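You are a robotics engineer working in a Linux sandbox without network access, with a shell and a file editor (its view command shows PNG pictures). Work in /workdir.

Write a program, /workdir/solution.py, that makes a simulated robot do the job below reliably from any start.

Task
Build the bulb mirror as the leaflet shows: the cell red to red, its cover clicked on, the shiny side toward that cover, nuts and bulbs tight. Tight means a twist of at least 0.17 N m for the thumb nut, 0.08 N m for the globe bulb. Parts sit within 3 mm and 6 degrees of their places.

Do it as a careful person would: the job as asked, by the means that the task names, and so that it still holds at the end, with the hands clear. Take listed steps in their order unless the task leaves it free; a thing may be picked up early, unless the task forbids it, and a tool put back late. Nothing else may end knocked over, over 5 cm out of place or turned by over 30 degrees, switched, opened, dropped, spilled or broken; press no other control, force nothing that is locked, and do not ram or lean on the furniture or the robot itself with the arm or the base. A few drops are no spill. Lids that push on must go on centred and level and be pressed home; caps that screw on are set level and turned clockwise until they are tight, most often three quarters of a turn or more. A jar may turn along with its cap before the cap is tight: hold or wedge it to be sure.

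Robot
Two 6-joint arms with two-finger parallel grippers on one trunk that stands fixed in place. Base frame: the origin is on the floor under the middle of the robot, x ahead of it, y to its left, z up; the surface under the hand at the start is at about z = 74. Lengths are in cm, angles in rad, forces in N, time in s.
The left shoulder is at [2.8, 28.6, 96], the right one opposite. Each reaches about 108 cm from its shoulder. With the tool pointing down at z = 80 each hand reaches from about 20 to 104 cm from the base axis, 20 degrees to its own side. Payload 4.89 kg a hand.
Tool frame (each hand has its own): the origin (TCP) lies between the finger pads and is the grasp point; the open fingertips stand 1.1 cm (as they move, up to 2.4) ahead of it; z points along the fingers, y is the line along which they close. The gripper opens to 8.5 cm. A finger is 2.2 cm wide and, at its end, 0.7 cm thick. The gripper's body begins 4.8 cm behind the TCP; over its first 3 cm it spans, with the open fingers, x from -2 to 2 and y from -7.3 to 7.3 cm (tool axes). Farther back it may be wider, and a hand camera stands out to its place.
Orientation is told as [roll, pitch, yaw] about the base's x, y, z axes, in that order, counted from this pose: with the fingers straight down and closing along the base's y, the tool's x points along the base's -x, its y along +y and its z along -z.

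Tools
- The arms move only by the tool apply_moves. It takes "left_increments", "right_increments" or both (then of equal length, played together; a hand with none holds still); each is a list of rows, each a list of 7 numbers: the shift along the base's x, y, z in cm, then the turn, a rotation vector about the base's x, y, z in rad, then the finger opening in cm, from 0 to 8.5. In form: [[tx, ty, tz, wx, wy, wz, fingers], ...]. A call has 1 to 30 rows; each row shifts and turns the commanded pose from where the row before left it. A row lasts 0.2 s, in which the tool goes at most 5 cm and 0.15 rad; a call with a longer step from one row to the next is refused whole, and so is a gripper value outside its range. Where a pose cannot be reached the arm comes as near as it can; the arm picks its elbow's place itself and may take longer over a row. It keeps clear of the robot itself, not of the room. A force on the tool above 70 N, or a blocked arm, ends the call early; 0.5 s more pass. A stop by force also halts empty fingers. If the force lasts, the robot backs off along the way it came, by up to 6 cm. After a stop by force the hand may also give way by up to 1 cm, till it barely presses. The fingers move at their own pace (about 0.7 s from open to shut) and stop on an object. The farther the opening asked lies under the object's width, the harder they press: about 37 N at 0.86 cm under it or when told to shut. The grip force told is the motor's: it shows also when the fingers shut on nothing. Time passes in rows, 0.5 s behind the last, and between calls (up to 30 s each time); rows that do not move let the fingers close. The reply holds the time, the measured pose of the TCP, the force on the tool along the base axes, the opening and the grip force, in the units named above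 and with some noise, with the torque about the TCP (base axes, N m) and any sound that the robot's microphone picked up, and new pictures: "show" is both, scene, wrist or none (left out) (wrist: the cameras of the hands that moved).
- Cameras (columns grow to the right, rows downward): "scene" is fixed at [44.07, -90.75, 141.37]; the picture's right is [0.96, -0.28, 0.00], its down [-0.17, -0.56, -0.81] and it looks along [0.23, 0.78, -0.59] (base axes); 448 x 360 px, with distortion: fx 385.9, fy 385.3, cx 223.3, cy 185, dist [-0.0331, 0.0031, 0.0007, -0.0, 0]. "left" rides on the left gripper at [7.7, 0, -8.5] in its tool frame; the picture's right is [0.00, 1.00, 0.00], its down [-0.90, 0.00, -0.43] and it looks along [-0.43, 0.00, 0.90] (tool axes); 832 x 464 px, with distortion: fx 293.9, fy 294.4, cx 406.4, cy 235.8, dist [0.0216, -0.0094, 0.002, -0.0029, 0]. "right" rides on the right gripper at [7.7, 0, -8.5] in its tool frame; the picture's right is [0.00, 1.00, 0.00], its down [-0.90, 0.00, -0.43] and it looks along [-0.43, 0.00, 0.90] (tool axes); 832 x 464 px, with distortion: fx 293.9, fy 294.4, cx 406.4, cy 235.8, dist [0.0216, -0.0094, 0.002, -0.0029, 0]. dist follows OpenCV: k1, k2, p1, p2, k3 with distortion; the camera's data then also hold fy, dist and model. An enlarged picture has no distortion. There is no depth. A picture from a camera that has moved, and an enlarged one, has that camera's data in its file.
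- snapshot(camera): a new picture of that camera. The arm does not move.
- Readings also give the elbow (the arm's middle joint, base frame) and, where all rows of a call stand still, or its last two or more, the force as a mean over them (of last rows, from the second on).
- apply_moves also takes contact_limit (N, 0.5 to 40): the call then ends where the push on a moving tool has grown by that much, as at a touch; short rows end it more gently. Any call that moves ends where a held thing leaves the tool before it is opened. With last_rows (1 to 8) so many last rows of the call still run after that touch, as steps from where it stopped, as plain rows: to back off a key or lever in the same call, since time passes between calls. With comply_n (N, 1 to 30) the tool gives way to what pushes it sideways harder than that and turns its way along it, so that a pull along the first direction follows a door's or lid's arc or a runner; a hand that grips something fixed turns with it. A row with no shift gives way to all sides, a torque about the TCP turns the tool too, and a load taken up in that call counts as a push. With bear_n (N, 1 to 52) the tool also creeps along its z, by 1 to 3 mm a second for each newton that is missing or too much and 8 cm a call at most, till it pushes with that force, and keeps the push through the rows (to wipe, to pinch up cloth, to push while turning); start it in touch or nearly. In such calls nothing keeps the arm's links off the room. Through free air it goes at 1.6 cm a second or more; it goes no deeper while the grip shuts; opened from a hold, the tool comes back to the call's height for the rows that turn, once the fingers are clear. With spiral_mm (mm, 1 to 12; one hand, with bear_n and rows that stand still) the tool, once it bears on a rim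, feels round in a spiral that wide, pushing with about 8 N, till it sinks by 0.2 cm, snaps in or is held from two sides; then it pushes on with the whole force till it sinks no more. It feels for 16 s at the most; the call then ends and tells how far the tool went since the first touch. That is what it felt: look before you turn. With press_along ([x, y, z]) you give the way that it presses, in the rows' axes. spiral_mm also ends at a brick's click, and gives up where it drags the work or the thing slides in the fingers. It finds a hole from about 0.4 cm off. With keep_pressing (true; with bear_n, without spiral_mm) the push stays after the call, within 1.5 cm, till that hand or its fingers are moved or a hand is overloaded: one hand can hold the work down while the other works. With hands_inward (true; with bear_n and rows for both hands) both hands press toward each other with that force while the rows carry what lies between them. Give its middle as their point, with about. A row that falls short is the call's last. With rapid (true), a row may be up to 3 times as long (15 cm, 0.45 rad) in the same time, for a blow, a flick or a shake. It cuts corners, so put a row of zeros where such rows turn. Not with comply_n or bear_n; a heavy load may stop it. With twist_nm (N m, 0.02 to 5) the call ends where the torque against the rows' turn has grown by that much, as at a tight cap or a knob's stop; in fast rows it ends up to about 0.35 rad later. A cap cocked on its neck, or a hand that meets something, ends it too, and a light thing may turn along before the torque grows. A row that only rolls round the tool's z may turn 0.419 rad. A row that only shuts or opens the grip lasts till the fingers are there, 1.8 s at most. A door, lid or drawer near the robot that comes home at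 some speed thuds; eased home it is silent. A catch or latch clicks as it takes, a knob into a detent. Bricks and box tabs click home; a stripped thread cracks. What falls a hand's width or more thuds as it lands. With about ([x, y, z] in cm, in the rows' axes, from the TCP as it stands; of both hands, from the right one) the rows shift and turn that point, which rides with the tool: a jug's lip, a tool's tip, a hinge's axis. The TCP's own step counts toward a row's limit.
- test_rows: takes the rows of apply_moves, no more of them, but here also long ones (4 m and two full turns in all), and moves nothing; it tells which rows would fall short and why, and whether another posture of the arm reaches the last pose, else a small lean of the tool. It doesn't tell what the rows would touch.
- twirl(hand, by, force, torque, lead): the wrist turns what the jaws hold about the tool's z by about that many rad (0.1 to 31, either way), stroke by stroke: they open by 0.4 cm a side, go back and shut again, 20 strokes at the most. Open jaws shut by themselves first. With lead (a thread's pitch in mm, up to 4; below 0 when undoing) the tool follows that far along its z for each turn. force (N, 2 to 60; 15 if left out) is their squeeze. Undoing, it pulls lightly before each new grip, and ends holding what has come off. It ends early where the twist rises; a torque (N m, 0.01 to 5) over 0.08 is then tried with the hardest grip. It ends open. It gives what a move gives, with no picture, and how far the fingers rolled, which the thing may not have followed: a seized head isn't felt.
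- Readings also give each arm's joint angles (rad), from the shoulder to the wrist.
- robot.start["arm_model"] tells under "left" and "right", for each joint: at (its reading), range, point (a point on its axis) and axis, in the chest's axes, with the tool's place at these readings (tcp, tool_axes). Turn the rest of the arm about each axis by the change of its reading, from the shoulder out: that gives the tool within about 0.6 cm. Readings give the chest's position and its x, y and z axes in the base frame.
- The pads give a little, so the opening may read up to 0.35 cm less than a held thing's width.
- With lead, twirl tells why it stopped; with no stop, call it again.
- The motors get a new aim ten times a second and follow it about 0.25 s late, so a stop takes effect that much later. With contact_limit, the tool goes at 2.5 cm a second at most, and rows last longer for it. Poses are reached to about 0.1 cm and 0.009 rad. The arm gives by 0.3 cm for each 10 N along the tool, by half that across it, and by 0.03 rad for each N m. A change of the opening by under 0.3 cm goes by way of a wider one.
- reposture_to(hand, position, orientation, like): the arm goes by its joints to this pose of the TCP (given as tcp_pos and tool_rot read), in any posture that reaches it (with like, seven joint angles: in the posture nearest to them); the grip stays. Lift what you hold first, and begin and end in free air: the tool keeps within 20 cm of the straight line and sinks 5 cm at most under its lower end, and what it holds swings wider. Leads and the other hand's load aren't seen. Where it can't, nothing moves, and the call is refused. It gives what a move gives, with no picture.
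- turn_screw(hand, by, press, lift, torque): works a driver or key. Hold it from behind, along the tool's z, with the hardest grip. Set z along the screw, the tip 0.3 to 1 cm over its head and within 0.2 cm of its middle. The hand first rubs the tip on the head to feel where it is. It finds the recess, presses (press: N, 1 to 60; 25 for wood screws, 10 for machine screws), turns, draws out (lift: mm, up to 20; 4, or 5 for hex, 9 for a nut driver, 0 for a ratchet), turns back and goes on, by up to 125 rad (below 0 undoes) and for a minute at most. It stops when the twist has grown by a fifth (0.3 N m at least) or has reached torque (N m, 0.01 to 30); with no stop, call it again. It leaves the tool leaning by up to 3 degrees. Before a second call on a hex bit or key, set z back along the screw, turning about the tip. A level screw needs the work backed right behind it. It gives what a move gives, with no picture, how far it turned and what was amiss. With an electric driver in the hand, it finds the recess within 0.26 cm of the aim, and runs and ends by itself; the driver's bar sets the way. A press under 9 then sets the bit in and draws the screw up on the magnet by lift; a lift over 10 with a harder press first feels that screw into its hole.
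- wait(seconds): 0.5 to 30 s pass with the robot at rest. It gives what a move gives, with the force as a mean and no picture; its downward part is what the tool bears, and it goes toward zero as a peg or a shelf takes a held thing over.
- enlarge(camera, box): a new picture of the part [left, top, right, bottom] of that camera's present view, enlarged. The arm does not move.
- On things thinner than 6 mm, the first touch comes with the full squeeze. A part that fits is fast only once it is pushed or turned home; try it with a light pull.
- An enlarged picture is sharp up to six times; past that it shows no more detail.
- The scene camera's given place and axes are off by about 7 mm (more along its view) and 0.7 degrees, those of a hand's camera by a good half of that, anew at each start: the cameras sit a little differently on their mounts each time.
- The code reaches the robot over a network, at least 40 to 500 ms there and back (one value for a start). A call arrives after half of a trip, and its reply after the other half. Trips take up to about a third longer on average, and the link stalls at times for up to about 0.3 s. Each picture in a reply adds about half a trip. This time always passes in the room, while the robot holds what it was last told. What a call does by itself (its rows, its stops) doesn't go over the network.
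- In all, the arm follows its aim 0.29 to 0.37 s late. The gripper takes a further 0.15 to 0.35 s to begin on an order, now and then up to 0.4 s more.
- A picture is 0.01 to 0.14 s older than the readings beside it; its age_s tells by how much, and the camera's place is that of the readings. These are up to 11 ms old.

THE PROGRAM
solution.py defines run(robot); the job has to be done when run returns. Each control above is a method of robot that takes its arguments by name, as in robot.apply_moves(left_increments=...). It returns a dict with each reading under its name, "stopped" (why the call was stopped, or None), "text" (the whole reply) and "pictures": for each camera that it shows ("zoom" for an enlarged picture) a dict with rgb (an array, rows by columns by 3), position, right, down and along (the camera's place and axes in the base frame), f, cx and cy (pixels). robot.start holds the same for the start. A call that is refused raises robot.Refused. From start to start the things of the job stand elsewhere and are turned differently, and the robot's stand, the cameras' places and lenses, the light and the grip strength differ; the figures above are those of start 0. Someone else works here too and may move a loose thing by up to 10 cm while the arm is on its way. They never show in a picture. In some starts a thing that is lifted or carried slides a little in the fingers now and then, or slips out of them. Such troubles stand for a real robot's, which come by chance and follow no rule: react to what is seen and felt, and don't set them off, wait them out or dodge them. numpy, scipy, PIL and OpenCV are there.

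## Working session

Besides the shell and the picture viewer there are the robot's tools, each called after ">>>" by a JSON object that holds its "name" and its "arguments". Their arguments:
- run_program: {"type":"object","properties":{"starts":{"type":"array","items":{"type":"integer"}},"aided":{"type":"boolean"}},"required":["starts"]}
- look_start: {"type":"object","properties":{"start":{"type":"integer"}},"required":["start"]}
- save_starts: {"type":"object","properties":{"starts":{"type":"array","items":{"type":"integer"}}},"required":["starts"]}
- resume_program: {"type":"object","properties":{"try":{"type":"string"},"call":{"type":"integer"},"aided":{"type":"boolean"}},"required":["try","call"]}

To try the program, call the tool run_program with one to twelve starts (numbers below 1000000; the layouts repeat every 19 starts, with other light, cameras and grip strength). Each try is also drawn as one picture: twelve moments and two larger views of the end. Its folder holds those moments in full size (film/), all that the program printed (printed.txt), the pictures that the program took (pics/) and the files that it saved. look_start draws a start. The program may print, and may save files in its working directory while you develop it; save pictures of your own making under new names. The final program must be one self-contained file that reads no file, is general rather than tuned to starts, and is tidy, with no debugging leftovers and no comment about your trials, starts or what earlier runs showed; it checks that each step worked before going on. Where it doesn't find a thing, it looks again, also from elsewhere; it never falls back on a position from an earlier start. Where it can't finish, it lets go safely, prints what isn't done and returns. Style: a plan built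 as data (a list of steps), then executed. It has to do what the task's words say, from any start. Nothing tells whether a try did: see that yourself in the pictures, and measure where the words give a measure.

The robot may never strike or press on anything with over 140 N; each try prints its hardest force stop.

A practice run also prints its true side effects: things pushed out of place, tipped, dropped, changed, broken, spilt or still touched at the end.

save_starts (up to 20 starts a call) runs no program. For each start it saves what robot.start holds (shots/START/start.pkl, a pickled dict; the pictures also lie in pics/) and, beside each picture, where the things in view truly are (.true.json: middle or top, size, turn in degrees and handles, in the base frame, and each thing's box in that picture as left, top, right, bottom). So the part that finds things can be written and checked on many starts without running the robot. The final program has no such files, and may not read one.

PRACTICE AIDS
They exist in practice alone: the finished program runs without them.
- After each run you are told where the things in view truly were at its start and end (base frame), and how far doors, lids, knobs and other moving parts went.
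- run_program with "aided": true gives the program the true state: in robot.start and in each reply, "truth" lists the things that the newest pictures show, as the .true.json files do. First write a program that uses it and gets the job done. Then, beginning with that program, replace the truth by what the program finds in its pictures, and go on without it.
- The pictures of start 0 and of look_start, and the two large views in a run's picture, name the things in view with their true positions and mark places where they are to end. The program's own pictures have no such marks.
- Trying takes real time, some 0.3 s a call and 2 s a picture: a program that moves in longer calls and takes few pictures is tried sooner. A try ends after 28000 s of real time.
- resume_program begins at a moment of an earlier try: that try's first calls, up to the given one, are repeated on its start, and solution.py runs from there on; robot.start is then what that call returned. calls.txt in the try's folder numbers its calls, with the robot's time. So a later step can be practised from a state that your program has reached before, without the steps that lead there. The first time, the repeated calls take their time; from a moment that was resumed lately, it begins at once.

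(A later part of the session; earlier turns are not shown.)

```bash
cd /workdir && cat src/d_vision.py
```

```text
# ---------------------------------------------------------------- pictures
# Ranges of log(red / green), log(blue / green) and log(green), all relative to the table top.
COLOURS = {
    "table": ((-0.06, 0.05), (-0.06, 0.07), (-1.0, 0.6)),
    "tray": ((-0.08, 0.06), (0.11, 0.32), (-1.0, 0.6)),
    "ground": ((-0.08, 0.06), (-0.06, 0.32), (-1.3, 0.6)),
    "white": ((0.07, 0.18), (0.05, 0.14), (0.05, 2.0)),
    "paper": ((0.07, 0.22), (0.03, 0.15), (-0.4, 2.0)),
    "cream": ((0.08, 0.18), (-0.02, 0.075), (-0.2, 2.0)),
    "milky": ((0.07, 0.18), (-0.02, 0.12), (-0.2, 2.0)),
    "pink": ((0.21, 0.6), (0.09, 0.27), (-1.8, 1.0)),
    "teal": ((-2.5, -0.2), (0.0, 0.35), (-1.3, 0.5)),
    "red": ((0.55, 4.0), (-0.05, 0.45), (-3.0, 0.3)),
    "brass": ((0.05, 0.6), (-1.8, -0.13), (-1.5, 1.0)),
    "copper": ((0.2, 0.7), (-0.15, 0.09), (-1.6, 0.6)),
    "dark": ((0.05, 0.35), (0.03, 0.25), (-3.0, -0.4)),
    "shiny": ((-3.0, 4.0), (-3.0, 3.0), (-0.45, 2.0)),
}
SOFTNESS = (0.04, 0.04, 0.25)


def tones(image):
    logs = np.log(cv2.GaussianBlur(image, (0, 0), 0.8) + 6)
    return np.stack([logs[..., 0] - logs[..., 1], logs[..., 2] - logs[..., 1], logs[..., 1]], -1)


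@dataclass
class Camera:
    """What is learnt about a hand's camera: how it really sits, and how it sees the table's colour."""
    correction: np.ndarray = field(default_factory=lambda: np.eye(4))
    table_tone: np.ndarray = field(default_factory=lambda: np.zeros(3))

    def balance(self, views):
        ground = lattice(np.arange(45, 90, 1.5), np.arange(-55, 55, 1.5), [TABLE])
        seen = np.vstack([view.sample(tones(view.image), ground)[view.sees(ground)] for view in views])
        guesses = seen[::len(seen) // 200 + 1]
        like = norm(seen[None, :, :2] - guesses[:, None, :2]) < 0.03
        self.table_tone = np.median(seen[like[like.sum(1).argmax()]], 0)


class View:
    """A picture, its camera's place, and the parts of the robot that may be in it."""

    def __init__(self, picture, camera, robot):
        left, _, right = np.linalg.svd(np.array([picture["right"], picture["down"], picture["along"]], float).T)
        self.told, self.camera, self.robot = frame(picture["position"], left @ right), camera, robot
        self.focal = np.array([picture["f"], picture.get("fy", picture["f"])], float)
        self.centre = np.array([picture["cx"], picture["cy"]], float) - 0.5
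        self.distortion = picture.get("dist")
        self.rgb = picture["rgb"]
        self.size = np.array(self.rgb.shape[1::-1])
        self.cache = {}

    @property
    def pose(self):
        return self.told @ self.camera.correction

    @property
    def eye(self):
        return self.pose[:3, 3]

    @property
    def image(self):
        return self.level(0)

    def level(self, halvings):
        if halvings not in self.cache:
            self.cache[halvings] = cv2.pyrDown(self.level(halvings - 1)) if halvings else self.rgb.astype(np.float32)
        return self.cache[halvings]

    def project(self, points):
        pose = self.pose
        local = (points - pose[:3, 3]) @ pose[:3, :3]
        flat = local[..., :2] / np.maximum(local[..., 2:], 0.05)
        if self.distortion is not None:
            k1, k2, p1, p2, k3 = self.distortion
            x, y, square = flat[..., 0], flat[..., 1], np.minimum((flat * flat).sum(-1), 4)
            gain = 1 + square * (k1 + square * (k2 + square * k3))
            flat = np.stack([x * gain + 2 * p1 * x * y + p2 * (square + 2 * x * x),
                             y * gain + 2 * p2 * x * y + p1 * (square + 2 * y * y)], -1)
        return flat * self.focal + self.centre

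    def frames(self, pixels, margin=0):
        return ((pixels >= margin) & (pixels <= self.size - 1 - margin)).all(-1)

    def index(self, pixels):
        whole = np.clip(pixels + 0.5, 0, self.size - 1).astype(int)
        return whole[..., 1], whole[..., 0]

    def sample(self, image, points):
        return image[self.index(self.project(points))]

    def sees(self, points):
        return self.frames(self.project(points)) & ~self.robot.hides(points, self.eye, 0.1)

    def colour(self, name):
        """How well each pixel fits a colour, from 0 to 255."""
        if name not in self.cache:
            low, high = np.array(COLOURS[name], np.float32).T
            tone = tones(self.image) - self.camera.table_tone.astype(np.float32)
            inside = (np.minimum(tone - low, high - tone) / np.float32(SOFTNESS)).min(-1)
            self.cache[name] = (255 * np.clip(0.5 + inside, 0, 1)).astype(np.uint8)
        return self.cache[name]

    def free_of(self, solids):
        """The pixels that none of the solids covers."""
        pixels = lattice(np.arange(0, self.size[0], 4), np.arange(0, self.size[1], 4))
        ends = carry(self.pose, 70 * np.c_[(pixels - self.centre) / self.focal, np.ones(len(pixels))])
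        covered = np.concatenate([solids.hides(part, self.eye, 0.25) for part in np.array_split(ends, 26)])
        coarse = covered.reshape(-1, (self.size[1] + 3) // 4).T
        return ~np.kron(coarse, np.ones((4, 4), bool))[:self.size[1], :self.size[0]]

    def forget(self):
        self.cache.clear()


def visible_edges(view, things, others):
    """The things' edges that show in a view, past each other, the other things and the robot."""
    eye, found = view.eye, []
    for thing in things:
        points, ways, out, outer = thing.kind.model.outline(carry(inverse(thing.pose), eye))
        axes = thing.pose[:3, :3].T
        found.append((carry(thing.pose, points), ways @ axes, out @ axes, outer))
    columns = [np.concatenate(column) for column in zip(*found)]
    keep = np.flatnonzero(view.frames(view.project(columns[0]), 5))
    for solids, grow in ((view.robot, 0.12), (solids_of(things), -0.03), (others, 0.06)):
        keep = keep[~solids.hides(columns[0][keep], eye, grow)]
    return [column[keep] for column in columns]


@dataclass
class Edges:
    """Model edges in one view, and how far outward of them (cm) the picture's edges lie."""
    points: np.ndarray
    out: np.ndarray
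    outer: np.ndarray
    miss: np.ndarray
    found: np.ndarray
    pixel: float

    def slopes(self, pivot):
        """How the edges move outward with a shift and a turn in the pivot's axes."""
        axes = pivot[:3, :3]
        return np.hstack([self.out @ axes, np.cross(self.points - pivot[:3, 3], self.out) @ axes])

    @property
    def weight(self):
        return min(1, 40 / (len(self.miss) + 1)) / (0.015 ** 2 + (0.5 * self.pixel) ** 2)

    @property
    def matched(self):
        return self.found & (np.abs(self.miss) < 0.03 + 1.1 * self.pixel)


def measure_edges(view, things, others, reach):
    """Looks for an edge in the picture across each model edge, up to reach cm to either side."""
    points, ways, out, outer = visible_edges(view, things, others)
    if len(points) < 5:
        return Edges(points[:0], out[:0], outer[:0], np.zeros(0), np.zeros(0, bool), 1.0)
    pixels = view.project(points)
    along = unit(view.project(points + 0.01 * ways) - pixels)
    across = along[:, ::-1] * [1, -1]
    scale = ((view.project(points + 0.01 * out) - pixels) * across).sum(1) / 0.01
    across, scale = across * np.sign(scale)[:, None], np.maximum(np.abs(scale), 1)
    span = max(2.5, reach * np.median(scale))
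    halvings = int(np.clip(np.ceil(np.log2(span / 9)), 0, 3))
    span /= 2 ** halvings
    steps = np.arange(-np.ceil(span) - 3, np.ceil(span) + 3.1, 0.5)
    line = pixels[:, None] / 2 ** halvings + steps[:, None] * across[:, None]
    profile = sum(cv2.remap(view.level(halvings), (line + side * along[:, None]).astype(np.float32), None, cv2.INTER_CUBIC,
                            borderMode=cv2.BORDER_REPLICATE) for side in (-1.5, 0, 1.5)) / 3
    slope = 2 * norm(gaussian_filter1d(profile, 1.7, axis=1, order=1))
    inner = slope[:, 1:-1]
    peaks = (inner > slope[:, :-2]) & (inner >= slope[:, 2:]) & (np.abs(steps[1:-1]) <= span) & (inner > 3.5)
    best = (peaks * np.sqrt(inner) * np.exp(-0.5 * (steps[1:-1] / (0.7 * span)) ** 2)).argmax(1) + 1
    before, top, after = (slope[np.arange(len(best)), best + k] for k in (-1, 0, 1))
    place = steps[best] + np.clip(0.25 * (before - after) / np.minimum(before - 2 * top + after, -1e-6), -0.25, 0.25)
    return Edges(points, out, outer, place * 2 ** halvings / scale, peaks.any(1), 1 / np.median(scale))


def robust_step(measured, slopes, spread, so_far, reach):
    """The change that best lays the model edges on the measured ones, given how far it may spread.

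    Each picture may also show its silhouettes a little fat or thin."""
    count = len(spread)
    slopes = np.vstack([np.hstack([part, np.outer(edges.outer, np.arange(len(measured)) == k)])
                        for k, (edges, part) in enumerate(zip(measured, slopes))])
    miss = np.concatenate([edges.miss for edges in measured])
    weight = np.concatenate([edges.weight * edges.found for edges in measured])
    width = np.concatenate([np.full(len(edges.miss), max(0.25 * reach, 0.8 * edges.pixel)) for edges in measured])
    prior = 1 / np.r_[spread, [0.01 + 0.3 * edges.pixel for edges in measured]] ** 2
    so_far, step = np.r_[so_far, np.zeros(len(measured))], np.zeros(len(prior))
    for _ in range(6):
        trusted = slopes.T * (weight / (1 + ((miss - slopes @ step) / width) ** 2))
        step = np.linalg.solve(trusted @ slopes + np.diag(prior), trusted @ miss - prior * so_far)
    return step[:count]


def edge_tally(things, views, others):
    """How many of the things' visible edges the pictures bear out, and how many there are; sharp views count more."""
    measured = [measure_edges(view, things, others, 0.1) for view in views]
    return sum(np.array([edges.matched.sum(), len(edges.miss)]) * min(1, 0.04 / edges.pixel) for edges in measured)


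def colour_share(things, views, others):
    """How well the things' colours show where they should."""
    votes = []
    for view, thing in product(views, things):
        model = thing.kind.model
        points, normals = carry(thing.pose, model.spots[:, :3]), model.spots[:, 3:] @ thing.pose[:3, :3].T
        shown = view.sees(points) & (~normals.any(1) | ((normals * unit(view.eye - points)).sum(1) > 0.15))
        for solids in (others, solids_of(other for other in things if other is not thing)):
            shown &= ~solids.hides(points, view.eye, -0.1)
        for name in set(model.colours[shown]):
            votes += list(view.sample(view.colour(name), points[shown & (model.colours == name)]) / 255)
    return (sum(votes) + 0.5) / (len(votes) + 1)


@dataclass
class Fit:
    change: np.ndarray
    matched: float = 0.0
    shown: float = 0.0
    colour: float = 0.0

    @property
    def edges(self):
        return self.matched / (self.shown + 3)

    @property
    def score(self):
        return self.edges + 0.4 * self.colour

    @property
    def good(self):
        return self.edges > 0.5 and self.colour > 0.35


def ranked(readings):
    """(fit, ...) readings in the order of how much they explain; the first is given the benefit of the doubt."""
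    most = max((reading[0].shown for reading in readings), default=0) + 1
    merit = [(1.7 * found.matched - found.shown) / most + 0.6 * found.colour + 0.03 * (k == 0)
             for k, (found, *_) in enumerate(readings)]
    return [readings[k] for k in np.argsort(merit)[::-1]]


def fit(things, views, others, pivot, spread, reach=0.4, tries=1):
    """Finds the rigid change that lays the things' edges on the pictures.

    spread tells how far they may shift and turn in the pivot's axes. Further tries start elsewhere in it."""
    dice, best = np.random.default_rng(0), None
    for attempt in range(tries):
        state, now = dice.normal(size=6) * spread * (attempt > 0), reach
        for shrink in (1, 0.7, 0.6, 0.6, 0.6, 1):
            now = max(0.08, now * shrink)
            there = pivot @ twist(state)
            measured = [measure_edges(view, moved(things, there @ inverse(pivot)), others, now) for view in views]
            for edges in measured if now > 0.25 else ():
                edges.found &= edges.outer | ~edges.outer.any()
            slopes = [edges.slopes(frame(there[:3, 3], pivot[:3, :3])) for edges in measured]
            step = robust_step(measured, slopes, spread, state, now)
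            state = np.r_[state[:3] + step[:3], rotvec(rot(step[3:]) @ rot(state[3:]))]
        change = pivot @ twist(state) @ inverse(pivot)
        placed = moved(things, change)
        found = Fit(change, *edge_tally(placed, views, others), colour_share(placed, views, others))
        if best is None or found.score > best.score + 0.01:
            best = found
        if best.edges > 0.8 and best.good:
            break
    return best


ON_TABLE = np.array([0.5, 0.5, 0.003, 3e-4, 3e-4, 0.04])
LOOSE = np.array([0.4, 0.4, 0.4, 0.12, 0.12, 0.2])
LEVEL = np.array([1, 1, 1, 0.01, 0.01, 1])
MOUNTING = np.array([0.3, 0.3, 0.6, 0.008, 0.008, 0.008])


def calibrate(foot, views, others, reaches):
    """Adjusts the foot's place and the cameras' mountings together, till all views agree."""
    cameras = list({id(view.camera): view.camera for view in views}.values())
    for reach in reaches:
        pivot = frame(foot.pose[:3, 3])
        measured = [measure_edges(view, [foot], others, reach) for view in views]
        slopes = [np.hstack([edges.slopes(pivot)] + [-edges.slopes(view.pose) * (view.camera is camera) for camera in cameras])
                  for view, edges in zip(views, measured)]
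        so_far = np.concatenate([np.zeros(6)] + [np.r_[c.correction[:3, 3], rotvec(c.correction)] for c in cameras])
        spread = np.concatenate([ON_TABLE * [1, 1, 0.01, 0.01, 0.01, 1]] + [MOUNTING] * len(cameras))
        step = robust_step(measured, slopes, spread, so_far, reach).reshape(-1, 6)
        foot.pose = pivot @ twist(step[0]) @ inverse(pivot) @ foot.pose
        for camera, change in zip(cameras, step[1:]):
            camera.correction = camera.correction @ twist(change)


class Atlas:
    """Maps of where, at any height over a stretch of the table, the views agree on a colour."""

    def __init__(self, views, low, high, step=0.5):
        self.views, self.step = views, step
        self.xs, self.ys = (np.arange(low[k], high[k], step) for k in (0, 1))
        self.grid = np.stack(np.meshgrid(self.xs, self.ys, [0], indexing="ij"), -1)[:, :, 0]
        self.clear = [view.free_of(view.robot) for view in views]
        self.pixels, self.covers = {}, {}

    def unexplained(self, colour, known):
        """For each view, the pixels whose colour is not that of a known thing."""
        masks = list(self.clear)
        for thing in known:
            if thing.kind in (LEAFLET, PANEL) or colour in thing.kind.model.colours or (
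                    colour in ("cream", "paper") and "white" in thing.kind.model.colours):
                if thing not in self.covers:
                    self.covers[thing] = [view.free_of(solids_of([thing])) for view in self.views]
                masks = [mask & free for mask, free in zip(masks, self.covers[thing])]
        return masks

    def layer(self, colour, height, masks):
        if height not in self.pixels:
            spots = [view.project(self.grid + height * EZ) for view in self.views]
            self.pixels[height] = [(np.ravel_multi_index(view.index(at), view.size[::-1]).astype(np.int32), view.frames(at))
                                   for view, at in zip(self.views, spots)]
        votes, voters = 0, 0.3
        for view, mask, (index, framed) in zip(self.views, masks, self.pixels[height]):
            counts = framed & mask.ravel()[index]
            votes, voters = votes + counts * view.colour(colour).ravel()[index].astype(np.float32), voters + counts
        return (votes / voters / 255).astype(np.float32)

    def search(self, things, known, turns, count, apart=2.0):
        """The best places for things that stand together around the origin, as (score, shift and turn)."""
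        points = np.vstack([carry(thing.pose, thing.kind.model.spots[:, :3]) for thing in things])
        colours = np.concatenate([thing.kind.model.colours for thing in things])
        facing = np.concatenate([thing.kind.model.spots[:, 3:] @ thing.pose[2, :3] for thing in things]) > -0.5
        points, colours = points[facing], colours[facing]
        if "ground" not in colours:
            skin = things[0].skin()
            skin = skin[skin[:, 2] < points[:, 2].max() + 2]
            margin = 0.4 + 0.15 * np.ptp(skin[:, 2])
            low, high = skin.min(0) - margin, skin.max(0) + margin
            around = circle(20) / np.abs(circle(20)).max(1, keepdims=True) * (high - low) / 2 + (low + high) / 2
            around[:, 2] = np.percentile(points[:, 2], 90)
            points, colours = np.vstack([points, around]), np.append(colours, ["ground"] * len(around))
        shares = np.where(colours == "ground", 1 / (colours == "ground").sum(), 1 / (colours != "ground").sum())
        masks = {name: self.unexplained(name, known) for name in set(colours)}
        keys = [(name, round(height / 0.7) * 0.7) for name, height in zip(colours, points[:, 2])]
        border = int(norm(points[:, :2]).max() / self.step) + 2
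        layers = {key: np.pad(self.layer(*key, masks[key[0]]), border) for key in set(keys)}
        rows, columns = self.grid.shape[:2]
        best, best_turn = np.zeros((rows, columns), np.float32), np.zeros((rows, columns))
        for turn in turns:
            cells = border + np.round(carry(turned(EZ, turn), points)[:, :2] / self.step).astype(int)
            inside, outside = np.zeros((2, rows, columns), np.float32)
            for key, share, (i, j) in zip(keys, shares.astype(np.float32), cells):
                total = outside if key[0] == "ground" else inside
                total += share * layers[key][i:i + rows, j:j + columns]
            score = inside * (0.1 + 0.9 * outside)
            best_turn[score > best] = turn
            best = np.maximum(best, score)
        found = []
        for _ in range(count):
            i, j = np.unravel_index(best.argmax(), best.shape)
            found.append((float(best[i, j]), frame(self.grid[i, j]) @ turned(EZ, best_turn[i, j])))
            best[norm(self.grid - self.grid[i, j]) < apart] = 0
        return found


def lying(kind, rest, floor):
    """The pose of a thing that lies in a given way at a given height, with its middle over the origin."""
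    thing = Thing(kind, rest)
    lowest = 0 if kind is LEAFLET else thing.skin()[:, 2].min()
    return shifted(rest, [-thing.middle[0], -thing.middle[1], floor - lowest])


def best_reading(kind, pose, views, others, spread, reach=0.4, tries=1, fallen=False):
    """Fits a thing from a first guess, also turned in the ways that look nearly the same: (fit, pose)."""
    found, guesses = [], [(pose @ turn, spread) for turn in kind.mistakable + kind.overturned * fallen]
    count = max(1, tries // len(guesses))
    if kind is BULB:
        turns = [UPRIGHT] + [turn @ kind.rests[1] for turn in ANY_SPIN] * fallen
        guesses = [(frame(carry(pose, GLOBE)) @ turn @ frame(-GLOBE), spread * LEVEL) for turn in turns] + guesses
    for guess, freedom in guesses:
        thing = Thing(kind, guess)
        result = fit([thing], views, others, frame(thing.middle), freedom, reach, count if freedom is spread else 1)
        found.append((result, result.change @ guess))
    return ranked(found)[0]
```

```bash
cd /workdir && cat src/f_arms.py src/g_planning.py
```

```text
# ---------------------------------------------------------------- the arms
ROLL_LIMIT = 2.88
SHARP = 0.035  # the size of a pixel, on the thing looked at, that will do for measuring
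LINK_RADII = np.array([7.0] * 5 + [7.5] * 3 + [6.0] * 9 + [6.3] * 4 + [4.5] * 2)
CAMERA = camera_model()


class Arm:
    """An arm's kinematics, for many poses at once. The last joint rolls the tool about its own axis."""

    def __init__(self, model, chest):
        self.moving = np.flatnonzero(np.any(model["axis"], 1))
        self.home, self.limits = (np.array(model[key])[self.moving] for key in ("at", "range"))
        self.points = carry(chest, np.array(model["point"])[self.moving])
        self.axes = unit(np.array(model["axis"])[self.moving]) @ chest[:3, :3].T
        self.tool = chest @ frame(model["tcp"], rot(rotvec(np.array(model["tool_axes"]).T)))
        self.clockwise = np.sign(self.axes[5] @ self.tool[:3, 2])

    def chain(self, joints):
        """The joints' points and axes, and the tool's pose."""
        link, points, axes = frame(np.zeros((len(joints), 3))), [], []
        for point, axis, angle in zip(self.points, self.axes, (joints - self.home).T):
            points.append(carry(link, point))
            axes.append(link[:, :3, :3] @ axis)
            turn = rot(angle[:, None] * axis)
            link = link @ frame(point - turn @ point, turn)
        return np.stack(points, 1), np.stack(axes, 1), link @ self.tool

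    def solve(self, poses):
        """Joint angles for tool poses, and which poses are comfortably within reach."""
        joints = np.tile(self.home, (len(poses), 1))
        for _ in range(24):
            points, axes, tool = self.chain(joints)
            ahead, axes = tool[:, None, :3, 2], axes[:, :5]
            miss = np.hstack([poses[:, :3, 3] - tool[:, :3, 3], 25 * np.cross(tool[:, :3, 2], poses[:, :3, 2])])
            if norm(miss).max() < 1e-3:
                break
            slopes = np.concatenate([np.cross(axes, tool[:, None, :3, 3] - points[:, :5]),
                                     25 * (axes - ahead * (axes * ahead).sum(2, keepdims=True))], 2)
            step = np.linalg.solve(slopes @ slopes.swapaxes(1, 2) + 2 * np.eye(5), slopes @ miss[..., None])[..., 0]
            joints[:, :5] += step * np.minimum(1, 0.3 / (np.abs(step).max(1, keepdims=True) + 1e-12))
        roll = np.arctan2((poses[:, :3, 0] * tool[:, :3, 1]).sum(1), (poses[:, :3, 0] * tool[:, :3, 0]).sum(1))
        joints[:, 5] = wrap(joints[:, 5] + self.clockwise * roll)
        within = ((joints > self.limits[:, 0] + 0.05) & (joints < self.limits[:, 1] - 0.05)).all(1)
        easy = (joints[:, 2] > 0.3) & (np.abs(np.sin(joints[:, 4])) > 0.35)
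        return joints, (norm(miss) < 0.05) & within & easy

    def roll(self, poses):
        """How far the wrist is rolled clockwise at these poses."""
        return self.clockwise * self.solve(poses)[0][:, 5]

    def rolled(self, poses, rolls):
        """The same poses with the wrist rolled to given angles."""
        return poses @ frame(axes=rot((rolls - self.roll(poses))[:, None] * EZ))

    def links(self, joints):
        """Middles of the balls (LINK_RADII) that enclose the arm."""
        points, _, tool = self.chain(joints)
        top, flange = carry(tool, [0, 0, -24]), carry(tool, [0, 0, -15])
        inward = unit(points[:, 1] - points[:, 0])
        limbs = ((points[:, 1], points[:, 2] + 13 * inward, 5), (points[:, 2] + 22 * inward, points[:, 2] + inward, 3),
                 (points[:, 2], points[:, 3], 9), (points[:, 3], points[:, 4], 2), (points[:, 4], top, 2), (top, flange, 2))
        return np.stack([start + (end - start) * (k + 1) / count for start, end, count in limbs for k in range(count)], 1)


@lru_cache(maxsize=None)
def hand_skin(opening):
    """Points all over a hand, and the margin that each needs: the fingers may come closer to things than the rest."""
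    model = Model()
    model.solids = gripper_model(opening).solids[[0, 1, 3, 4]]
    fingers, body = model.skin(0.6), np.vstack([gripper_model(opening).skin(1.3), CAMERA.skin(1.3)])
    points = np.vstack([fingers, body[body[:, 2] < tip_reach(opening) - 4.2]])
    return points, np.where(np.arange(len(points)) < len(fingers), 0, 0.45)


def hand_room(obstacles, poses, opening):
    """How much room a hand has at each pose, up to 2.5 cm."""
    points, margins = hand_skin(round(opening, 1))
    chunks = np.array_split(poses.reshape(-1, 4, 4), poses.size // 1600 + 1)
    room = np.concatenate([(obstacles.distance(carry(chunk, points)) - margins).min(1) for chunk in chunks])
    return room.reshape(poses.shape[:-2])


def backed_off(poses, distances):
    """Each pose drawn back along its tool's axis by each distance."""
    return poses[..., None, :, :] @ frame(-np.array(distances, float)[:, None] * EZ)


class Hand:
    """One arm with its gripper and camera: its readings, its plain moves and its pictures."""

    def __init__(self, link, side):
        self.link, self.side, self.camera = link, side, Camera()
        start = link.reading
        self.arm = Arm(start["arm_model"][side], frame(start["chest position"], np.array(start["chest axes"]).T))
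        self.aim, self.opening = self.pose, min(8.5, self.width)
        self.lens = start["pictures"][side]
        self.mount = inverse(self.pose) @ View(self.lens, self.camera, None).told
        self.load, self.hold = None, None  # the part in the fingers, and its Hold
        self.held, self.source = None, None  # its pose in the tool's frame, and the pose that it was taken from

    def read(self, name):
        return np.array(self.link.reading[f"{self.side}_{name}"], float)

    @property
    def pose(self):
        return frame(self.read("tcp_pos"), Rotation.from_euler("xyz", self.read("tool_rot")).as_matrix() @ DOWN)

    @property
    def width(self):
        return float(self.read("grip_width"))

    @property
    def other(self):
        return next(hand for hand in self.link.hands if hand is not self)

    def pinches(self, width):
        return self.read("finger_force") > 2 and max(0.3 * width, width - 0.55) < self.width < width + 0.45

    def bulk(self, pose=None, camera=True):
        """The arm and hand as placed models, now or at another pose."""
        pose, links = self.pose if pose is None else pose, Model()
        for middle, radius in zip(self.arm.links(self.arm.solve(pose[None])[0])[0], LINK_RADII):
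            links.solid(middle - radius, middle + radius, BALL)
        return [(gripper_model(round(self.width, 1)), pose)] + [(CAMERA, pose), (links, UPRIGHT)] * camera

    def arm_room(self, obstacles, poses):
        """How much room the arm has at each pose; less than none where it is out of reach."""
        joints, reached = self.arm.solve(poses)
        room = (obstacles.distance(self.arm.links(joints), 12) - LINK_RADII)[:, 3:].min(1)
        return np.where(reached & (np.abs(joints[:, 5]) < ROLL_LIMIT + 0.1), room, -9)

    def play(self, poses, **options):
        """Runs through the poses, one to a row. Tells whether the move was stopped or fell short.

        The arm strays a little on a long way and jitters at each stop, so the aim is drawn toward where it arrives."""
        start, stopped = self.aim, False
        for first in range(0, len(poses), 30):
            rows = []
            for pose in poses[first:first + 30]:
                rows.append([*map(float, pose[:3, 3] - self.aim[:3, 3]), *map(float, rotvec(pose @ inverse(self.aim))), self.opening])
                self.aim = pose
            stopped = bool(self.link.call("apply_moves", **{f"{self.side}_increments": rows}, **options)["stopped"])
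            if not stopped and gap(self.pose, self.aim)[0] > 0.9:
                self.link.call("wait", seconds=1)
                stopped = gap(self.pose, self.aim)[0] > 0.9
            if stopped:
                self.aim = self.pose
                break
        self.aim = shifted(self.aim, min(1, 0.45 + gap(start, self.aim)[0] / 12) * (self.pose - self.aim)[:3, 3])
        if self.load:
            self.load.pose = self.pose @ self.held
        return stopped

    def way_to(self, goal, step):
        distance, angle = gap(self.aim, goal)
        return between(self.aim, goal, int(max(distance / step, angle / 0.14)) + 1)

    def slide(self, goal, step=2.0, **options):
        """Goes straight to a pose. Tells whether the move was stopped."""
        return self.play([*self.way_to(goal, step), goal], **options)

    def rest(self, rows=2):
        self.play([self.aim] * rows)

    def settle(self, goal):
        """Makes sure that the hand has come to the goal."""
        for _ in range(3):
            distance, angle = gap(self.pose, goal)
            if distance < 0.9 and angle < 0.025:
                return
            self.rest(3)
            self.aim = self.pose
            if gap(self.aim, goal)[0] < 3:
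                self.slide(goal, 1.0)
        raise Trouble(f"the {self.side} arm did not reach its goal")

    def grip(self, opening):
        """Moves the fingers and waits till they are there, or press on something."""
        closing, self.opening = opening < self.width, float(np.clip(opening, 0, 8.5))
        for _ in range(4):
            self.rest(3)
            if abs(self.width - self.opening) < 0.12 or (closing and self.read("finger_force") > 2):
                return

    def pinch(self, width, force):
        """Closes the fingers on a thing of a known width, with about that force or with all they have."""
        self.grip(max(0, width - 0.1 - 1.05 * force / self.link.strength))

    def let_go(self, opening):
        self.load = None
        self.grip(opening)

    def view_from(self, pose, picture=None, robot=None):
        """A picture as a view; without one, the view that the camera would have from a pose."""
        view = View(picture or self.lens, self.camera, Solids(self.bulk(pose, False) + (robot or self.other.bulk())))
        if picture is None:
            view.told = pose @ self.mount
        return view

    def glance(self):
        return self.view_from(self.pose, self.link.call("snapshot", camera=self.side)["pictures"][self.side])

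    def look(self, points):
        """Enlarged pictures that, side by side, show what is to be seen of some points."""
        whole, views = self.view_from(self.pose), []
        seen = whole.sees(points)
        points = points[seen] if seen.any() else points
        pixels = np.clip(whole.project(points), 0, whole.size)
        zoom = np.clip(np.median(norm(points - whole.eye)) / whole.focal[0] / SHARP, 1, 6)
        low, span = pixels.min(0) - 16, np.ptp(pixels, axis=0) + 32
        counts = np.clip(np.ceil(span * zoom / whole.size - 0.4), 1, (2, 3))
        half = np.clip(span / counts / 2 + 2, whole.size / 12, whole.size / 2 - 1)
        for tile, filled in zip(*np.unique((pixels - low) * counts // span, axis=0, return_counts=True)):
            if filled > 0.06 * len(points):
                middle = np.clip(low + (tile + 0.5) * span / counts, half, whole.size - 1 - half)
                box = [int(edge) for edge in (*(middle - half), *(middle + half))]
                views.append(self.view_from(self.pose, self.link.call("enlarge", camera=self.side, box=box)["pictures"]["zoom"]))
        return views


class Link:
    """The line to the robot, and its latest readings."""

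    def __init__(self, robot):
        self.robot, self.reading, self.sounds = robot, dict(robot.start), ""
        self.strength = 15.0  # the hardest grip read so far
        self.hands = [Hand(self, side) for side in ("left", "right")]

    def call(self, control, **arguments):
        try:
            reply = getattr(self.robot, control)(**arguments)
        except self.robot.Refused as refusal:
            for hand in self.hands:
                hand.aim = hand.pose
            raise Trouble(f"the robot refused a call: {refusal}") from refusal
        self.reading.update(reply)
        self.sounds += str(reply.get("heard") or "")
        self.strength = max(self.strength, *(hand.read("finger_force") for hand in self.hands))
        return reply


# ---------------------------------------------------------------- planning
SIDESTEPS = np.vstack([NONE, 4 * circle(8), 10 * circle(8)])


def route(hand, goal, obstacles, lowest=0.0):
    """Poses, one to a row, that take a hand and its load to a goal clear of the obstacles; None if there are none.

    It tries the straight way and ways up, over and down: first with ample room and not under the lowest height, then
    slower ones with less. The wrist rolls within its range."""
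    start, arm = hand.aim, hand.arm
    load = carry(hand.held, hand.load.kind.model.skin(1.0)) if hand.load else None

    def room(poses):
        least = np.minimum(hand_room(obstacles, poses, hand.width), hand.arm_room(obstacles, poses))
        return least if load is None else np.minimum(least, obstacles.distance(carry(poses, load)).min(1))

    def leg(a, b, step):
        rolls = arm.roll(np.stack([a, b]))
        swing = np.cross(a[:3, 2], b[:3, 2])
        end = frame(b[:3, 3], rot(unit(swing) * angle_between(a[:3, 2], b[:3, 2])) @ a[:3, :3])
        distance, angle = gap(a, end)
        count = int(max(distance / step, (angle + abs(rolls[1] - rolls[0])) / 0.13)) + 1
        while True:
            poses = arm.rolled(between(a, end, count), np.linspace(*rolls, count + 1)[1:])
            if norm(rotvec(poses @ inverse(np.vstack([a[None], poses[:-1]])))).max() < 0.145 or count > 120:
                return poses
            count += 1 + count // 8

    def passable(corners, clearance):
        poses = np.vstack([leg(a, b, 1.5) for a, b in zip(corners, corners[1:])])
        needed = np.minimum.reduce([np.full(len(poses), clearance)] + [
            least - 0.15 * (2.2 / clearance) + 0.14 * clearance * norm(poses[:, :2, 3] - end[:2, 3])
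            for least, end in zip(ends, (start, goal))])
        return (room(poses) > needed).all()

    def way_up(end, height, clearance, sidesteps):
        """The corners of a way from an end up to a height: straight, or with a step aside and the tool set upright."""
        upright = rot(unit(np.cross(end[:3, 2], -EZ)) * lean(end)) @ end[:3, :3]
        ways = [[end, frame((*end[:2, 3], height), end[:3, :3])]] + [
            [end, shifted(end, aside + EZ), frame((*(end[:3, 3] + aside)[:2], height), upright)] for aside in sidesteps]
        return next((way for way in ways if passable(way, clearance)), None)

    ends = room(np.stack([start, goal]))
    if ends[1] < 0:
        return None
    top = max(start[2, 3], goal[2, 3])
    direct = [None] * bool(min(start[2, 3], goal[2, 3]) >= lowest or norm(goal[:2, 3] - start[:2, 3]) < 6)
    heights = [*direct, *(max(top, lowest) + np.array([0, 1.5, 3, 6, 10, 15, 20]))]
    for clearance, height, sidesteps in [*product([2.2], heights, [()]), *product([1.0], [*heights[:4], None], [()]),
                                         *product([1.0], max(top, lowest) + np.array([1, 8, 16]), [SIDESTEPS]),
                                         *product([1.0], top + np.arange(0, 9, 2), [()])]:
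        up = [start] if height is None else way_up(start, height, clearance, sidesteps)
        down = up and ([goal] if height is None else way_up(goal, height, clearance, sidesteps))
        if down and passable([up[-1], down[-1]], clearance):
            corners, pace = up + down[::-1], clearance * (1.4 if hand.load else 2.0)
            legs = [np.vstack([leg(a, b, pace), b[None]]) for a, b in zip(corners, corners[1:]) if sum(gap(a, b)) > 0.01]
            return np.vstack(legs + [goal[None]])
    return None


def viewpoints(points, elevations, stretch=1.0):
    """Tool poses from which a hand's camera has the points in the upper middle of its picture."""
    middle = (points.min(0) + points.max(0)) / 2
    distance, poses = stretch * np.clip(2.2 * norm(points - middle).max(), 24, 42), []
    for elevation, heading in product(elevations, range(0, 360, 20)):
        sight = (turned(EZ, heading) @ turned(EY, -elevation))[:3, :3] @ -EZ
        axes = (turned(EZ, heading) @ turned(EY, 19 - elevation))[:3, :3] @ DOWN
        poses.append(frame(middle - distance * sight - axes @ (7.7, 0, -8.5), axes))
    return np.array(poses)


def knowledge(view, things, others, spread):
    """How much a view would tell about the things' pose, as an information matrix in units of its spread."""
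    points, _, out, outer = visible_edges(view, things, others)
    edges = Edges(points, out, outer, np.zeros(len(points)), outer, 0.04)
    slopes = edges.slopes(frame(things[0].middle)) * spread
    return edges.weight * slopes.T @ slopes


@lru_cache(maxsize=None)
def pinches(kind, hold):
    """The tool's poses on a part, in the part's frame, that keep the open hand clear of it; and what each costs."""
    poses, costs = [], []
    for (rank, depth), flip, angle in product(enumerate(hold.depths), (1,) if kind.alike is ANY_SPIN else (1, -1), range(0, 360, 10)):
        across = flip * np.eye(3)[hold.across]
        ahead = turned(across, angle)[:3, :3] @ -EZ
        poses.append(frame(hold.point + (depth - tip_reach(hold.width)) * ahead, np.c_[np.cross(across, ahead), across, ahead]))
        costs.append(hold.cost + 0.25 * rank)
    poses = np.array(poses)
    clear = hand_room(Solids([(kind.model, UPRIGHT)]), backed_off(poses, (0, 2, 4)), min(8.5, hold.width + 0.7)).min(1) > 0.1
    return poses[clear], np.array(costs)[clear]


def placing_room(hand, obstacles, tools, width, rise):
    """How much room a hand has to come down from rise cm above each pose, to open there, and to draw back."""
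    descent = shifted(tools[:, None], np.linspace(0, rise, 6)[:, None] ** 2 / rise * EZ)
    return np.minimum.reduce([hand_room(obstacles, descent, width).min(1),
                              hand_room(obstacles, backed_off(tools, (0, 1.5, 3.5, 6)), min(8.5, width + 0.8)).min(1),
                              hand.arm_room(obstacles, tools), hand.arm_room(obstacles, shifted(tools, (rise + 2.4) * EZ))])


@dataclass
class Grasp:
    cost: float
    hand: Hand
    hold: Hold
    opening: float
    tool: np.ndarray  # in the part's frame, as the part lies
    target: np.ndarray  # the part's pose at which it is let go


def plan_grasp(scene, hands, part, targets, rise):
    """The best way to pick a part up so that it can be lowered, from rise cm above, to one of the target poses."""
    kind, obstacles, plans = part.kind, scene.obstacles([part]), []
    for hold in kind.holds:
        if plans and min(plan.cost for plan in plans) < hold.cost + 0.2:
            break
        tools, costs = pinches(kind, hold)
        tools, costs = (np.array(kind.alike)[:, None] @ tools).reshape(-1, 4, 4), np.tile(costs, len(kind.alike))
        steep = lean(part.pose @ tools) < 1.0
        tools, costs = tools[steep], (costs + lean(part.pose @ tools))[steep]
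        if not len(tools):
            continue
        picks = part.pose @ tools
        for pose in scene.tried:
            costs += 0.4 * ((norm(picks[:, :3, 3] - pose[:3, 3]) < 0.6) & (norm(rotvec(picks @ inverse(pose))) < 0.3))
        openings, least = np.zeros(len(tools)), hand_room(obstacles, picks, hold.width)
        for extra, penalty in ((1.5, 0), (0.7, 0.3)):
            untried, opening = np.flatnonzero((openings == 0) & (least > 0.1)), min(8.5, hold.width + extra)
            if len(untried):
                room = hand_room(obstacles, backed_off(picks[untried], (0, 0.9, 2.5, 4.5, 7)), opening)
                openings[untried] = opening * (room.min(1) > 0.12)
                costs[untried] += (penalty + 0.6 * np.maximum(0, 1 - room[:, 1:].min(1))) * (room.min(1) > 0.12)
        tools, costs, openings = tools[openings > 0], costs[openings > 0], openings[openings > 0]
        for hand in hands if len(tools) else ():
            picks = part.pose @ tools
            reachable = np.minimum(hand.arm_room(obstacles, picks), hand.arm_room(obstacles, shifted(picks, 12 * EZ))) > 0.5
            side = 0.012 * abs(part.pose[1, 3] - hand.arm.points[0, 1])
            places = np.array(targets)[:, None] @ tools
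            total = costs + side + 0.03 * np.abs(hand.arm.roll(picks)) + 1.5 * lean(places)
            total[(lean(places) > 0.9) | ~reachable] = np.inf
            order = np.argsort(total, axis=None)[:min(720, np.isfinite(total).sum())]
            for first in range(0, len(order), 60):
                target, tool = np.unravel_index(order[first:first + 60], total.shape)
                ends = places[target, tool]
                room = placing_room(hand, obstacles, ends, hold.width, rise)
                cost = total[target, tool] + 0.5 * np.maximum(0, 1 - room) + 0.03 * np.abs(hand.arm.roll(ends))
                plans += [Grasp(cost[k], hand, hold, openings[tool[k]], tools[tool[k]], targets[target[k]])
                          for k in np.flatnonzero(room > 0.1)]
                if (room > 0.1).any():
                    break
    return min(plans, key=lambda plan: plan.cost, default=None)
```

```bash
cd /workdir && cat src/_head.py src/c_kit.py src/e_scene.py
```

```text
"""Builds the bulb mirror: cell, cover, posts, panel, light bar, nuts and bulbs onto its foot.

Every part is described by a small solid model. The hand cameras are calibrated on the foot, parts are
found by colour and measured by fitting the models' edges, and each part is measured once more in the
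fingers, by both hands' cameras, before it is put in. Lengths are in cm, angles in rad.
"""
from dataclasses import dataclass, field
from functools import lru_cache
from itertools import permutations, product

import cv2
import numpy as np
from scipy.ndimage import gaussian_filter1d
from scipy.spatial.transform import Rotation

# ---------------------------------------------------------------- the kit
UPRIGHT = np.eye(4)
HALF_TURN = (UPRIGHT, turned(EZ, 180))
QUARTERS = tuple(turned(EZ, angle) for angle in (0, 90, 180, 270))
ANY_SPIN = tuple(turned(EZ, angle) for angle in range(0, 360, 15))


def about(point, turn):
    return frame(point) @ turn @ frame(-np.asarray(point, float))


@dataclass(frozen=True)
class Hold:
    """A way to pinch a part: where, across which of its axes, and how deep the tips may go past that point."""
    point: tuple
    across: int
    width: float
    depths: tuple
    cost: float = 0.0


@dataclass(frozen=True)
class Thread:
    """A thread: how far above its seat the part rests before it is turned, and the twist that makes it tight."""
    start: float
    pitch: float
    tight: float


@dataclass(frozen=True, eq=False)
class Kind:
    name: str
    model: Model
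    rests: tuple = (UPRIGHT,)  # the ways in which it can lie, the usual ones first
    usual: int = 1
    alike: tuple = (UPRIGHT,)  # turns that leave it the same
    mistakable: tuple = (UPRIGHT,)  # turns that leave it looking nearly the same
    overturned: tuple = ()  # more such turns, which only a fall brings about
    holds: tuple = ()
    force: float = np.inf  # how hard the fingers may press on it
    entry: float = 0.0  # the height above its seat at which it first meets its mate
    clicks: bool = False  # whether a catch holds it there
    thread: Thread = None


FOOT = Kind("foot", foot_model(), mistakable=HALF_TURN)
LEAFLET = Kind("leaflet", leaflet_model(), rests=(turned(EX, -30),))
BULB_TRAY = Kind("bulb tray", tray_model("cups"))
FRAME_TRAY = Kind("frame tray", tray_model("clips"))
CELL = Kind("cell", cell_model(), rests=(turned(EY, 90), UPRIGHT, turned(EY, 180)), alike=ANY_SPIN,
            holds=(Hold((0, 0, 0), 1, 1.8, (0.55, 0.35)), Hold((0, 0, 0.9), 1, 1.8, (0.55,), 0.6),
                   Hold((0, 0, -0.9), 1, 1.8, (0.55,), 0.6)), entry=1.4, clicks=True)
COVER = Kind("cover", cover_model(), rests=(UPRIGHT, turned(EX, 90), turned(EY, 90)), alike=HALF_TURN,
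             overturned=(about((0, 0, 1.25), turned(EX, 180)),),
             holds=(Hold((0, 0, 1.7), 1, 3.3, (0.8, 0.4)), Hold((2.4, 0, 1.7), 1, 3.3, (0.8,), 0.8),
                    Hold((0, 0, 1.3), 0, 8.0, (0.7, 0.3), 1.0)), entry=1.7, clicks=True)
POST = Kind("post", post_model(), rests=(UPRIGHT, turned(EX, 90), turned(EY, 90)),
            alike=(UPRIGHT, about((0, 0, 5.5), turned(EX, 180))),
            mistakable=tuple(about((0.2, 0, 0), turn) for turn in ANY_SPIN[::3]),
            holds=(Hold((0.1, 0, 9.0), 1, 2.0, (1.2, 0.6)), Hold((0.2, 0, 9.0), 0, 2.4, (1.2, 0.6), 0.5)),
            entry=14.1)
PANEL = Kind("panel", panel_model(), rests=(turned(EX, 90), turned(EX, -90)), usual=0,
             alike=(UPRIGHT, about((0, 0, 5.425), turned(EY, 180))), mistakable=HALF_TURN,
             holds=(Hold((0, 0, 9.0), 1, 0.5, (1.3, 0.5)), Hold((4, 0, 9.0), 1, 0.5, (1.3,), 0.8),
                    Hold((-4, 0, 9.0), 1, 0.5, (1.3,), 0.8)), entry=11.0)
BAR = Kind("light bar", bar_model(), rests=(UPRIGHT, turned(EX, 90), turned(EX, 180)), alike=HALF_TURN,
           holds=(Hold((0, 0, 0.9), 1, 3.0, (0.55, 0.2, -0.1)), Hold((2.6, 0, 0.9), 1, 3.0, (0.55, 0.2), 0.5),
                  Hold((5.2, 0, 0.9), 1, 3.0, (0.55,), 1.2)), entry=3.1)
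NUT = Kind("nut", nut_model(), rests=(UPRIGHT, turned(EX, 90)), alike=ANY_SPIN,
           overturned=(about((0, 0, 0.7), turned(EX, 180)),),
           holds=(Hold((0, 0, 0.8), 1, 2.45, (0.45, 0.25)),), entry=0.7, thread=Thread(0.63, 0.1, 0.17))
BULB = Kind("bulb", bulb_model(), rests=(UPRIGHT, turned(EY, 75)), usual=2, alike=ANY_SPIN,
            holds=(Hold(tuple(GLOBE), 1, 2.8, (1.0, 0.6)),), force=15, entry=0.42, thread=Thread(0.83, 0.25, 0.08))

PANEL_CLIPS = frame((0, 9.2, 0.5))


@dataclass(frozen=True, eq=False)
class Step:
    """One part, and its seat in the foot's frame: x toward the red plate, y from the cell toward the rods."""
    name: str
    kind: Kind
    seat: np.ndarray


PLAN = [
    Step("the cell, red end to the red plate", CELL, frame((0, -2.4, 3.27)) @ turned(EY, 90)),
    Step("the cover", COVER, frame((0, -2.4, 2.24))),
    Step("the first post, groove inward", POST, frame((10, 2, 2.2)) @ turned(EZ, 180)),
    Step("the second post, groove inward", POST, frame((-10, 2, 2.2))),
    Step("the panel, shiny side to the cover", PANEL, frame((0, 2, 2.2))),
    Step("the light bar", BAR, frame((0, 2, 13.2))),
    Step("the first nut", NUT, frame((10, 2, 14.97))),
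    Step("the second nut", NUT, frame((-10, 2, 14.97))),
    Step("the middle bulb", BULB, frame((0, 2, 15.15))),
    Step("the second bulb", BULB, frame((5.2, 2, 15.15))),
    Step("the third bulb", BULB, frame((-5.2, 2, 15.15))),
]


@dataclass(eq=False)
class Thing:
    kind: Kind
    pose: np.ndarray
    views: list = field(default_factory=list)  # pictures that show it where it is now
    awkward: int = 0  # how often the fingers have tried to get at it

    @property
    def middle(self):
        return carry(self.pose, self.kind.model.spots[:, :3].mean(0))

    def skin(self, spacing=0.7):
        return carry(self.pose, self.kind.model.skin(spacing))


def solids_of(things):
    return Solids((thing.kind.model, thing.pose) for thing in things)


def moved(things, change):
    return [Thing(thing.kind, change @ thing.pose) for thing in things]


def offset(kind, pose, place):
    """How far a part is from a place, in cm and rad, whichever way round it may equally sit."""
    if kind.alike is ANY_SPIN:
        return norm(pose[:3, 3] - place[:3, 3]), angle_between(pose[:3, 2], place[:3, 2])
    middle = frame(Thing(kind, UPRIGHT).middle)
    return min((gap(pose @ turn @ middle, place @ middle) for turn in kind.alike), key=lambda found: found[1])


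# ---------------------------------------------------------------- the scene
FACING_THE_ROBOT = range(-134, -45, 4)


class Trouble(Exception):
    """A step did not go as it should; it can be tried anew."""


class Scene:
    """What is known of the table and of the things on it."""

    def __init__(self):
        self.low, self.high = np.array([20.0, -85.0]), np.array([125.0, 85.0])
        self.furniture, self.built, self.loose = [], [], []
        self.tried = []  # the tool's poses at which the fingers have been closed on loose parts

    @property
    def foot(self):
        return self.built[0]

    @property
    def things(self):
        return self.furniture + self.built + self.loose

    def solids(self, without=()):
        return solids_of(thing for thing in self.things if thing not in without)

    def obstacles(self, without=()):
        """The things, the table, the unknown room beside and behind it, and the robot's trunk."""
        room, (near, right), (far, left) = Model(), self.low, self.high
        room.solid([near - 1, -150, 0], [200, 150, TABLE])
        room.solid([near - 1, left + 8, 0], [200, 150, 115])
        room.solid([near - 1, -150, 0], [200, right - 8, 115])
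        room.solid([far - 1, -150, 0], [200, 150, 200])
        room.solid([-20, -30, 0], [16, 30, 110])
        return Solids([(room, UPRIGHT)] + [(thing.kind.model, thing.pose) for thing in self.things if thing not in without])

    def skyline(self, without=()):
        """The height of the tallest thing that might have been moved."""
        return max((thing.skin()[:, 2].max() for thing in self.built + self.loose if thing not in without), default=TABLE)

    def around(self, step):
        """Points on what is built, near the seat of a step."""
        part = Thing(step.kind, self.foot.pose @ step.seat)
        points = np.vstack([thing.skin() for thing in self.built])
        return points[norm(points - part.middle) < norm(part.skin() - part.middle).max() + 7]

    def find_table(self, views):
        atlas = Atlas(views, self.low, self.high, 1.0)
        green = (atlas.layer("table", TABLE, atlas.clear) > 0.6).astype(np.uint8)
        cells = atlas.grid[cv2.morphologyEx(green, cv2.MORPH_OPEN, np.ones((5, 5))) > 0][:, :2]
        if len(cells) < 1000:
            raise Trouble("the table is not to be seen")
        self.low, self.high = cells.min(0), cells.max(0)

    def chart(self, views):
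        return Atlas(views, self.low, self.high)

    def find_furniture(self, atlas):
        """Finds the leaflet on its stand and the trays. They only matter as obstacles."""
        self.furniture = []
        for kinds in ([LEAFLET], [BULB_TRAY, FRAME_TRAY]):
            pose, others = lying(kinds[0], kinds[0].rests[0], TABLE), self.solids()
            found = atlas.search([Thing(kinds[0], pose)], [], FACING_THE_ROBOT, len(kinds), 20)
            places = [change @ pose for score, change in found if score > 0.35]
            readings = [[(kind, *best_reading(kind, place, atlas.views, others, ON_TABLE, 1.0, 4))
                         for kind, place in zip(order, places)] for order in permutations(kinds)]
            best = max(readings, key=lambda reading: sum(result.edges for _, result, _ in reading))
            self.furniture += [Thing(kind, place) for kind, _, place in best]

    def find_foot(self, atlas):
        """Looks for the foot, with what is built on it; tells whether it was found."""
        built = moved(self.built, frame(TABLE * EZ) @ inverse(self.foot.pose)) if self.built else [Thing(FOOT, frame(TABLE * EZ))]
        others, found = self.solids(self.built), []
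        for score, change in atlas.search(built, self.furniture, range(0, 360, 4), 3):
            for turn in FOOT.mistakable if score > 0.15 else ():
                guess = moved(built, change @ turn)
                result = fit(guess, atlas.views, others, guess[0].pose, ON_TABLE, 0.9)
                found.append((result, moved(guess, result.change)))
        result, placed = max(found, key=lambda entry: entry[0].score, default=(Fit(UPRIGHT), None))
        if result.score < 0.5:
            return False
        self.built = self.built or placed
        for thing, there in zip(self.built, placed):
            thing.pose = there.pose
        return True

    def guesses(self, kind, atlas, count, anyhow):
        """Poses at which the colours suggest a part: lying as usual, or anyhow and also on top of the foot."""
        trays = sorted((thing for thing in self.furniture if thing.kind is not LEAFLET), key=lambda tray: tray.kind is BULB_TRAY)
        found = [(1.0, tray.pose @ turn @ PANEL_CLIPS) for turn in QUARTERS[:4 if anyhow else 1] for tray in trays if kind is PANEL]
        found += [(0.3, self.foot.pose @ step.seat) for step in PLAN[len(self.built) - 1:][:3] if anyhow and step.kind is kind]
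        floors = (0.25, 2.2, 4.7) if anyhow else (0.25, 0.95) if kind is BAR else (0.25,)
        for rest, floor in product(kind.rests if anyhow else kind.rests[:kind.usual], floors):
            pose = lying(kind, rest, TABLE + floor)
            turns = [0] if kind.alike is ANY_SPIN and abs(rest[2, 2]) > 0.99 else range(0, 360, 5 if kind in (BAR, PANEL) else 12)
            for score, change in atlas.search([Thing(kind, pose)], self.things, turns, 2 * count + 1):
                on_foot = (np.abs(carry(inverse(self.foot.pose), change[:3, 3])[:2]) < (12, 5)).all()
                on_tray = any(np.abs(carry(inverse(tray.pose), change[:3, 3])[:2]).max() < 12 for tray in trays)
                if score > 0.2 and (floor < 1 or on_foot):
                    found.append((score, shifted(change @ pose, (0.5 * on_tray - 0.25) * (floor < 1) * EZ)))
        return [pose for _, pose in sorted(found, key=lambda entry: -entry[0])[:3 * count + 9 * anyhow + 2]]

    def find_parts(self, kind, atlas, count, anyhow=False):
        """Adds up to count loose parts of a kind that are not known yet, and returns them."""
        others, places, found = self.solids(), [], []
        for pose in self.guesses(kind, atlas, count, anyhow):
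            if anyhow or kind.usual > 1 or sum(place[0][0].edges > 0.8 for place in places) < count:
                reading = best_reading(kind, pose, atlas.views, others, LOOSE, 0.6, 5)
                part = Thing(kind, reading[1])
                if reading[0].good and part.skin()[:, 2].min() > TABLE - 0.8:
                    same = [place for place in places if norm(Thing(kind, place[0][1]).middle - part.middle) < 2.0]
                    if same:
                        same[0].append(reading)
                    else:
                        places.append([reading])
        for _, pose in ranked([ranked(place)[0] for place in places]):
            part = Thing(kind, pose, list(atlas.views))
            apart = np.median(self.solids().distance(carry(pose, kind.model.spots[:, :3]))) > 0.2
            if len(found) < count and apart:
                found.append(part)
                self.loose.append(part)
        return found

    def free_spot(self, part, shoulder):
        """The bare stretch of table, within easy reach of a shoulder, that is farthest from everything else."""
        low, high = np.maximum(self.low + 9, (38, -48)), np.minimum(self.high - 9, (82, 48))
        spots = lattice(np.arange(low[0], high[0], 2), np.arange(low[1], high[1], 2), [TABLE + 0.4])
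        room = self.solids([part]).distance(spots, 12) - 0.03 * norm(spots - part.middle)
        room -= 0.5 * np.maximum(0, norm(spots[:, :2] - shoulder[:2]) - 70)
        return spots[room.argmax()] * [1, 1, 0]
```

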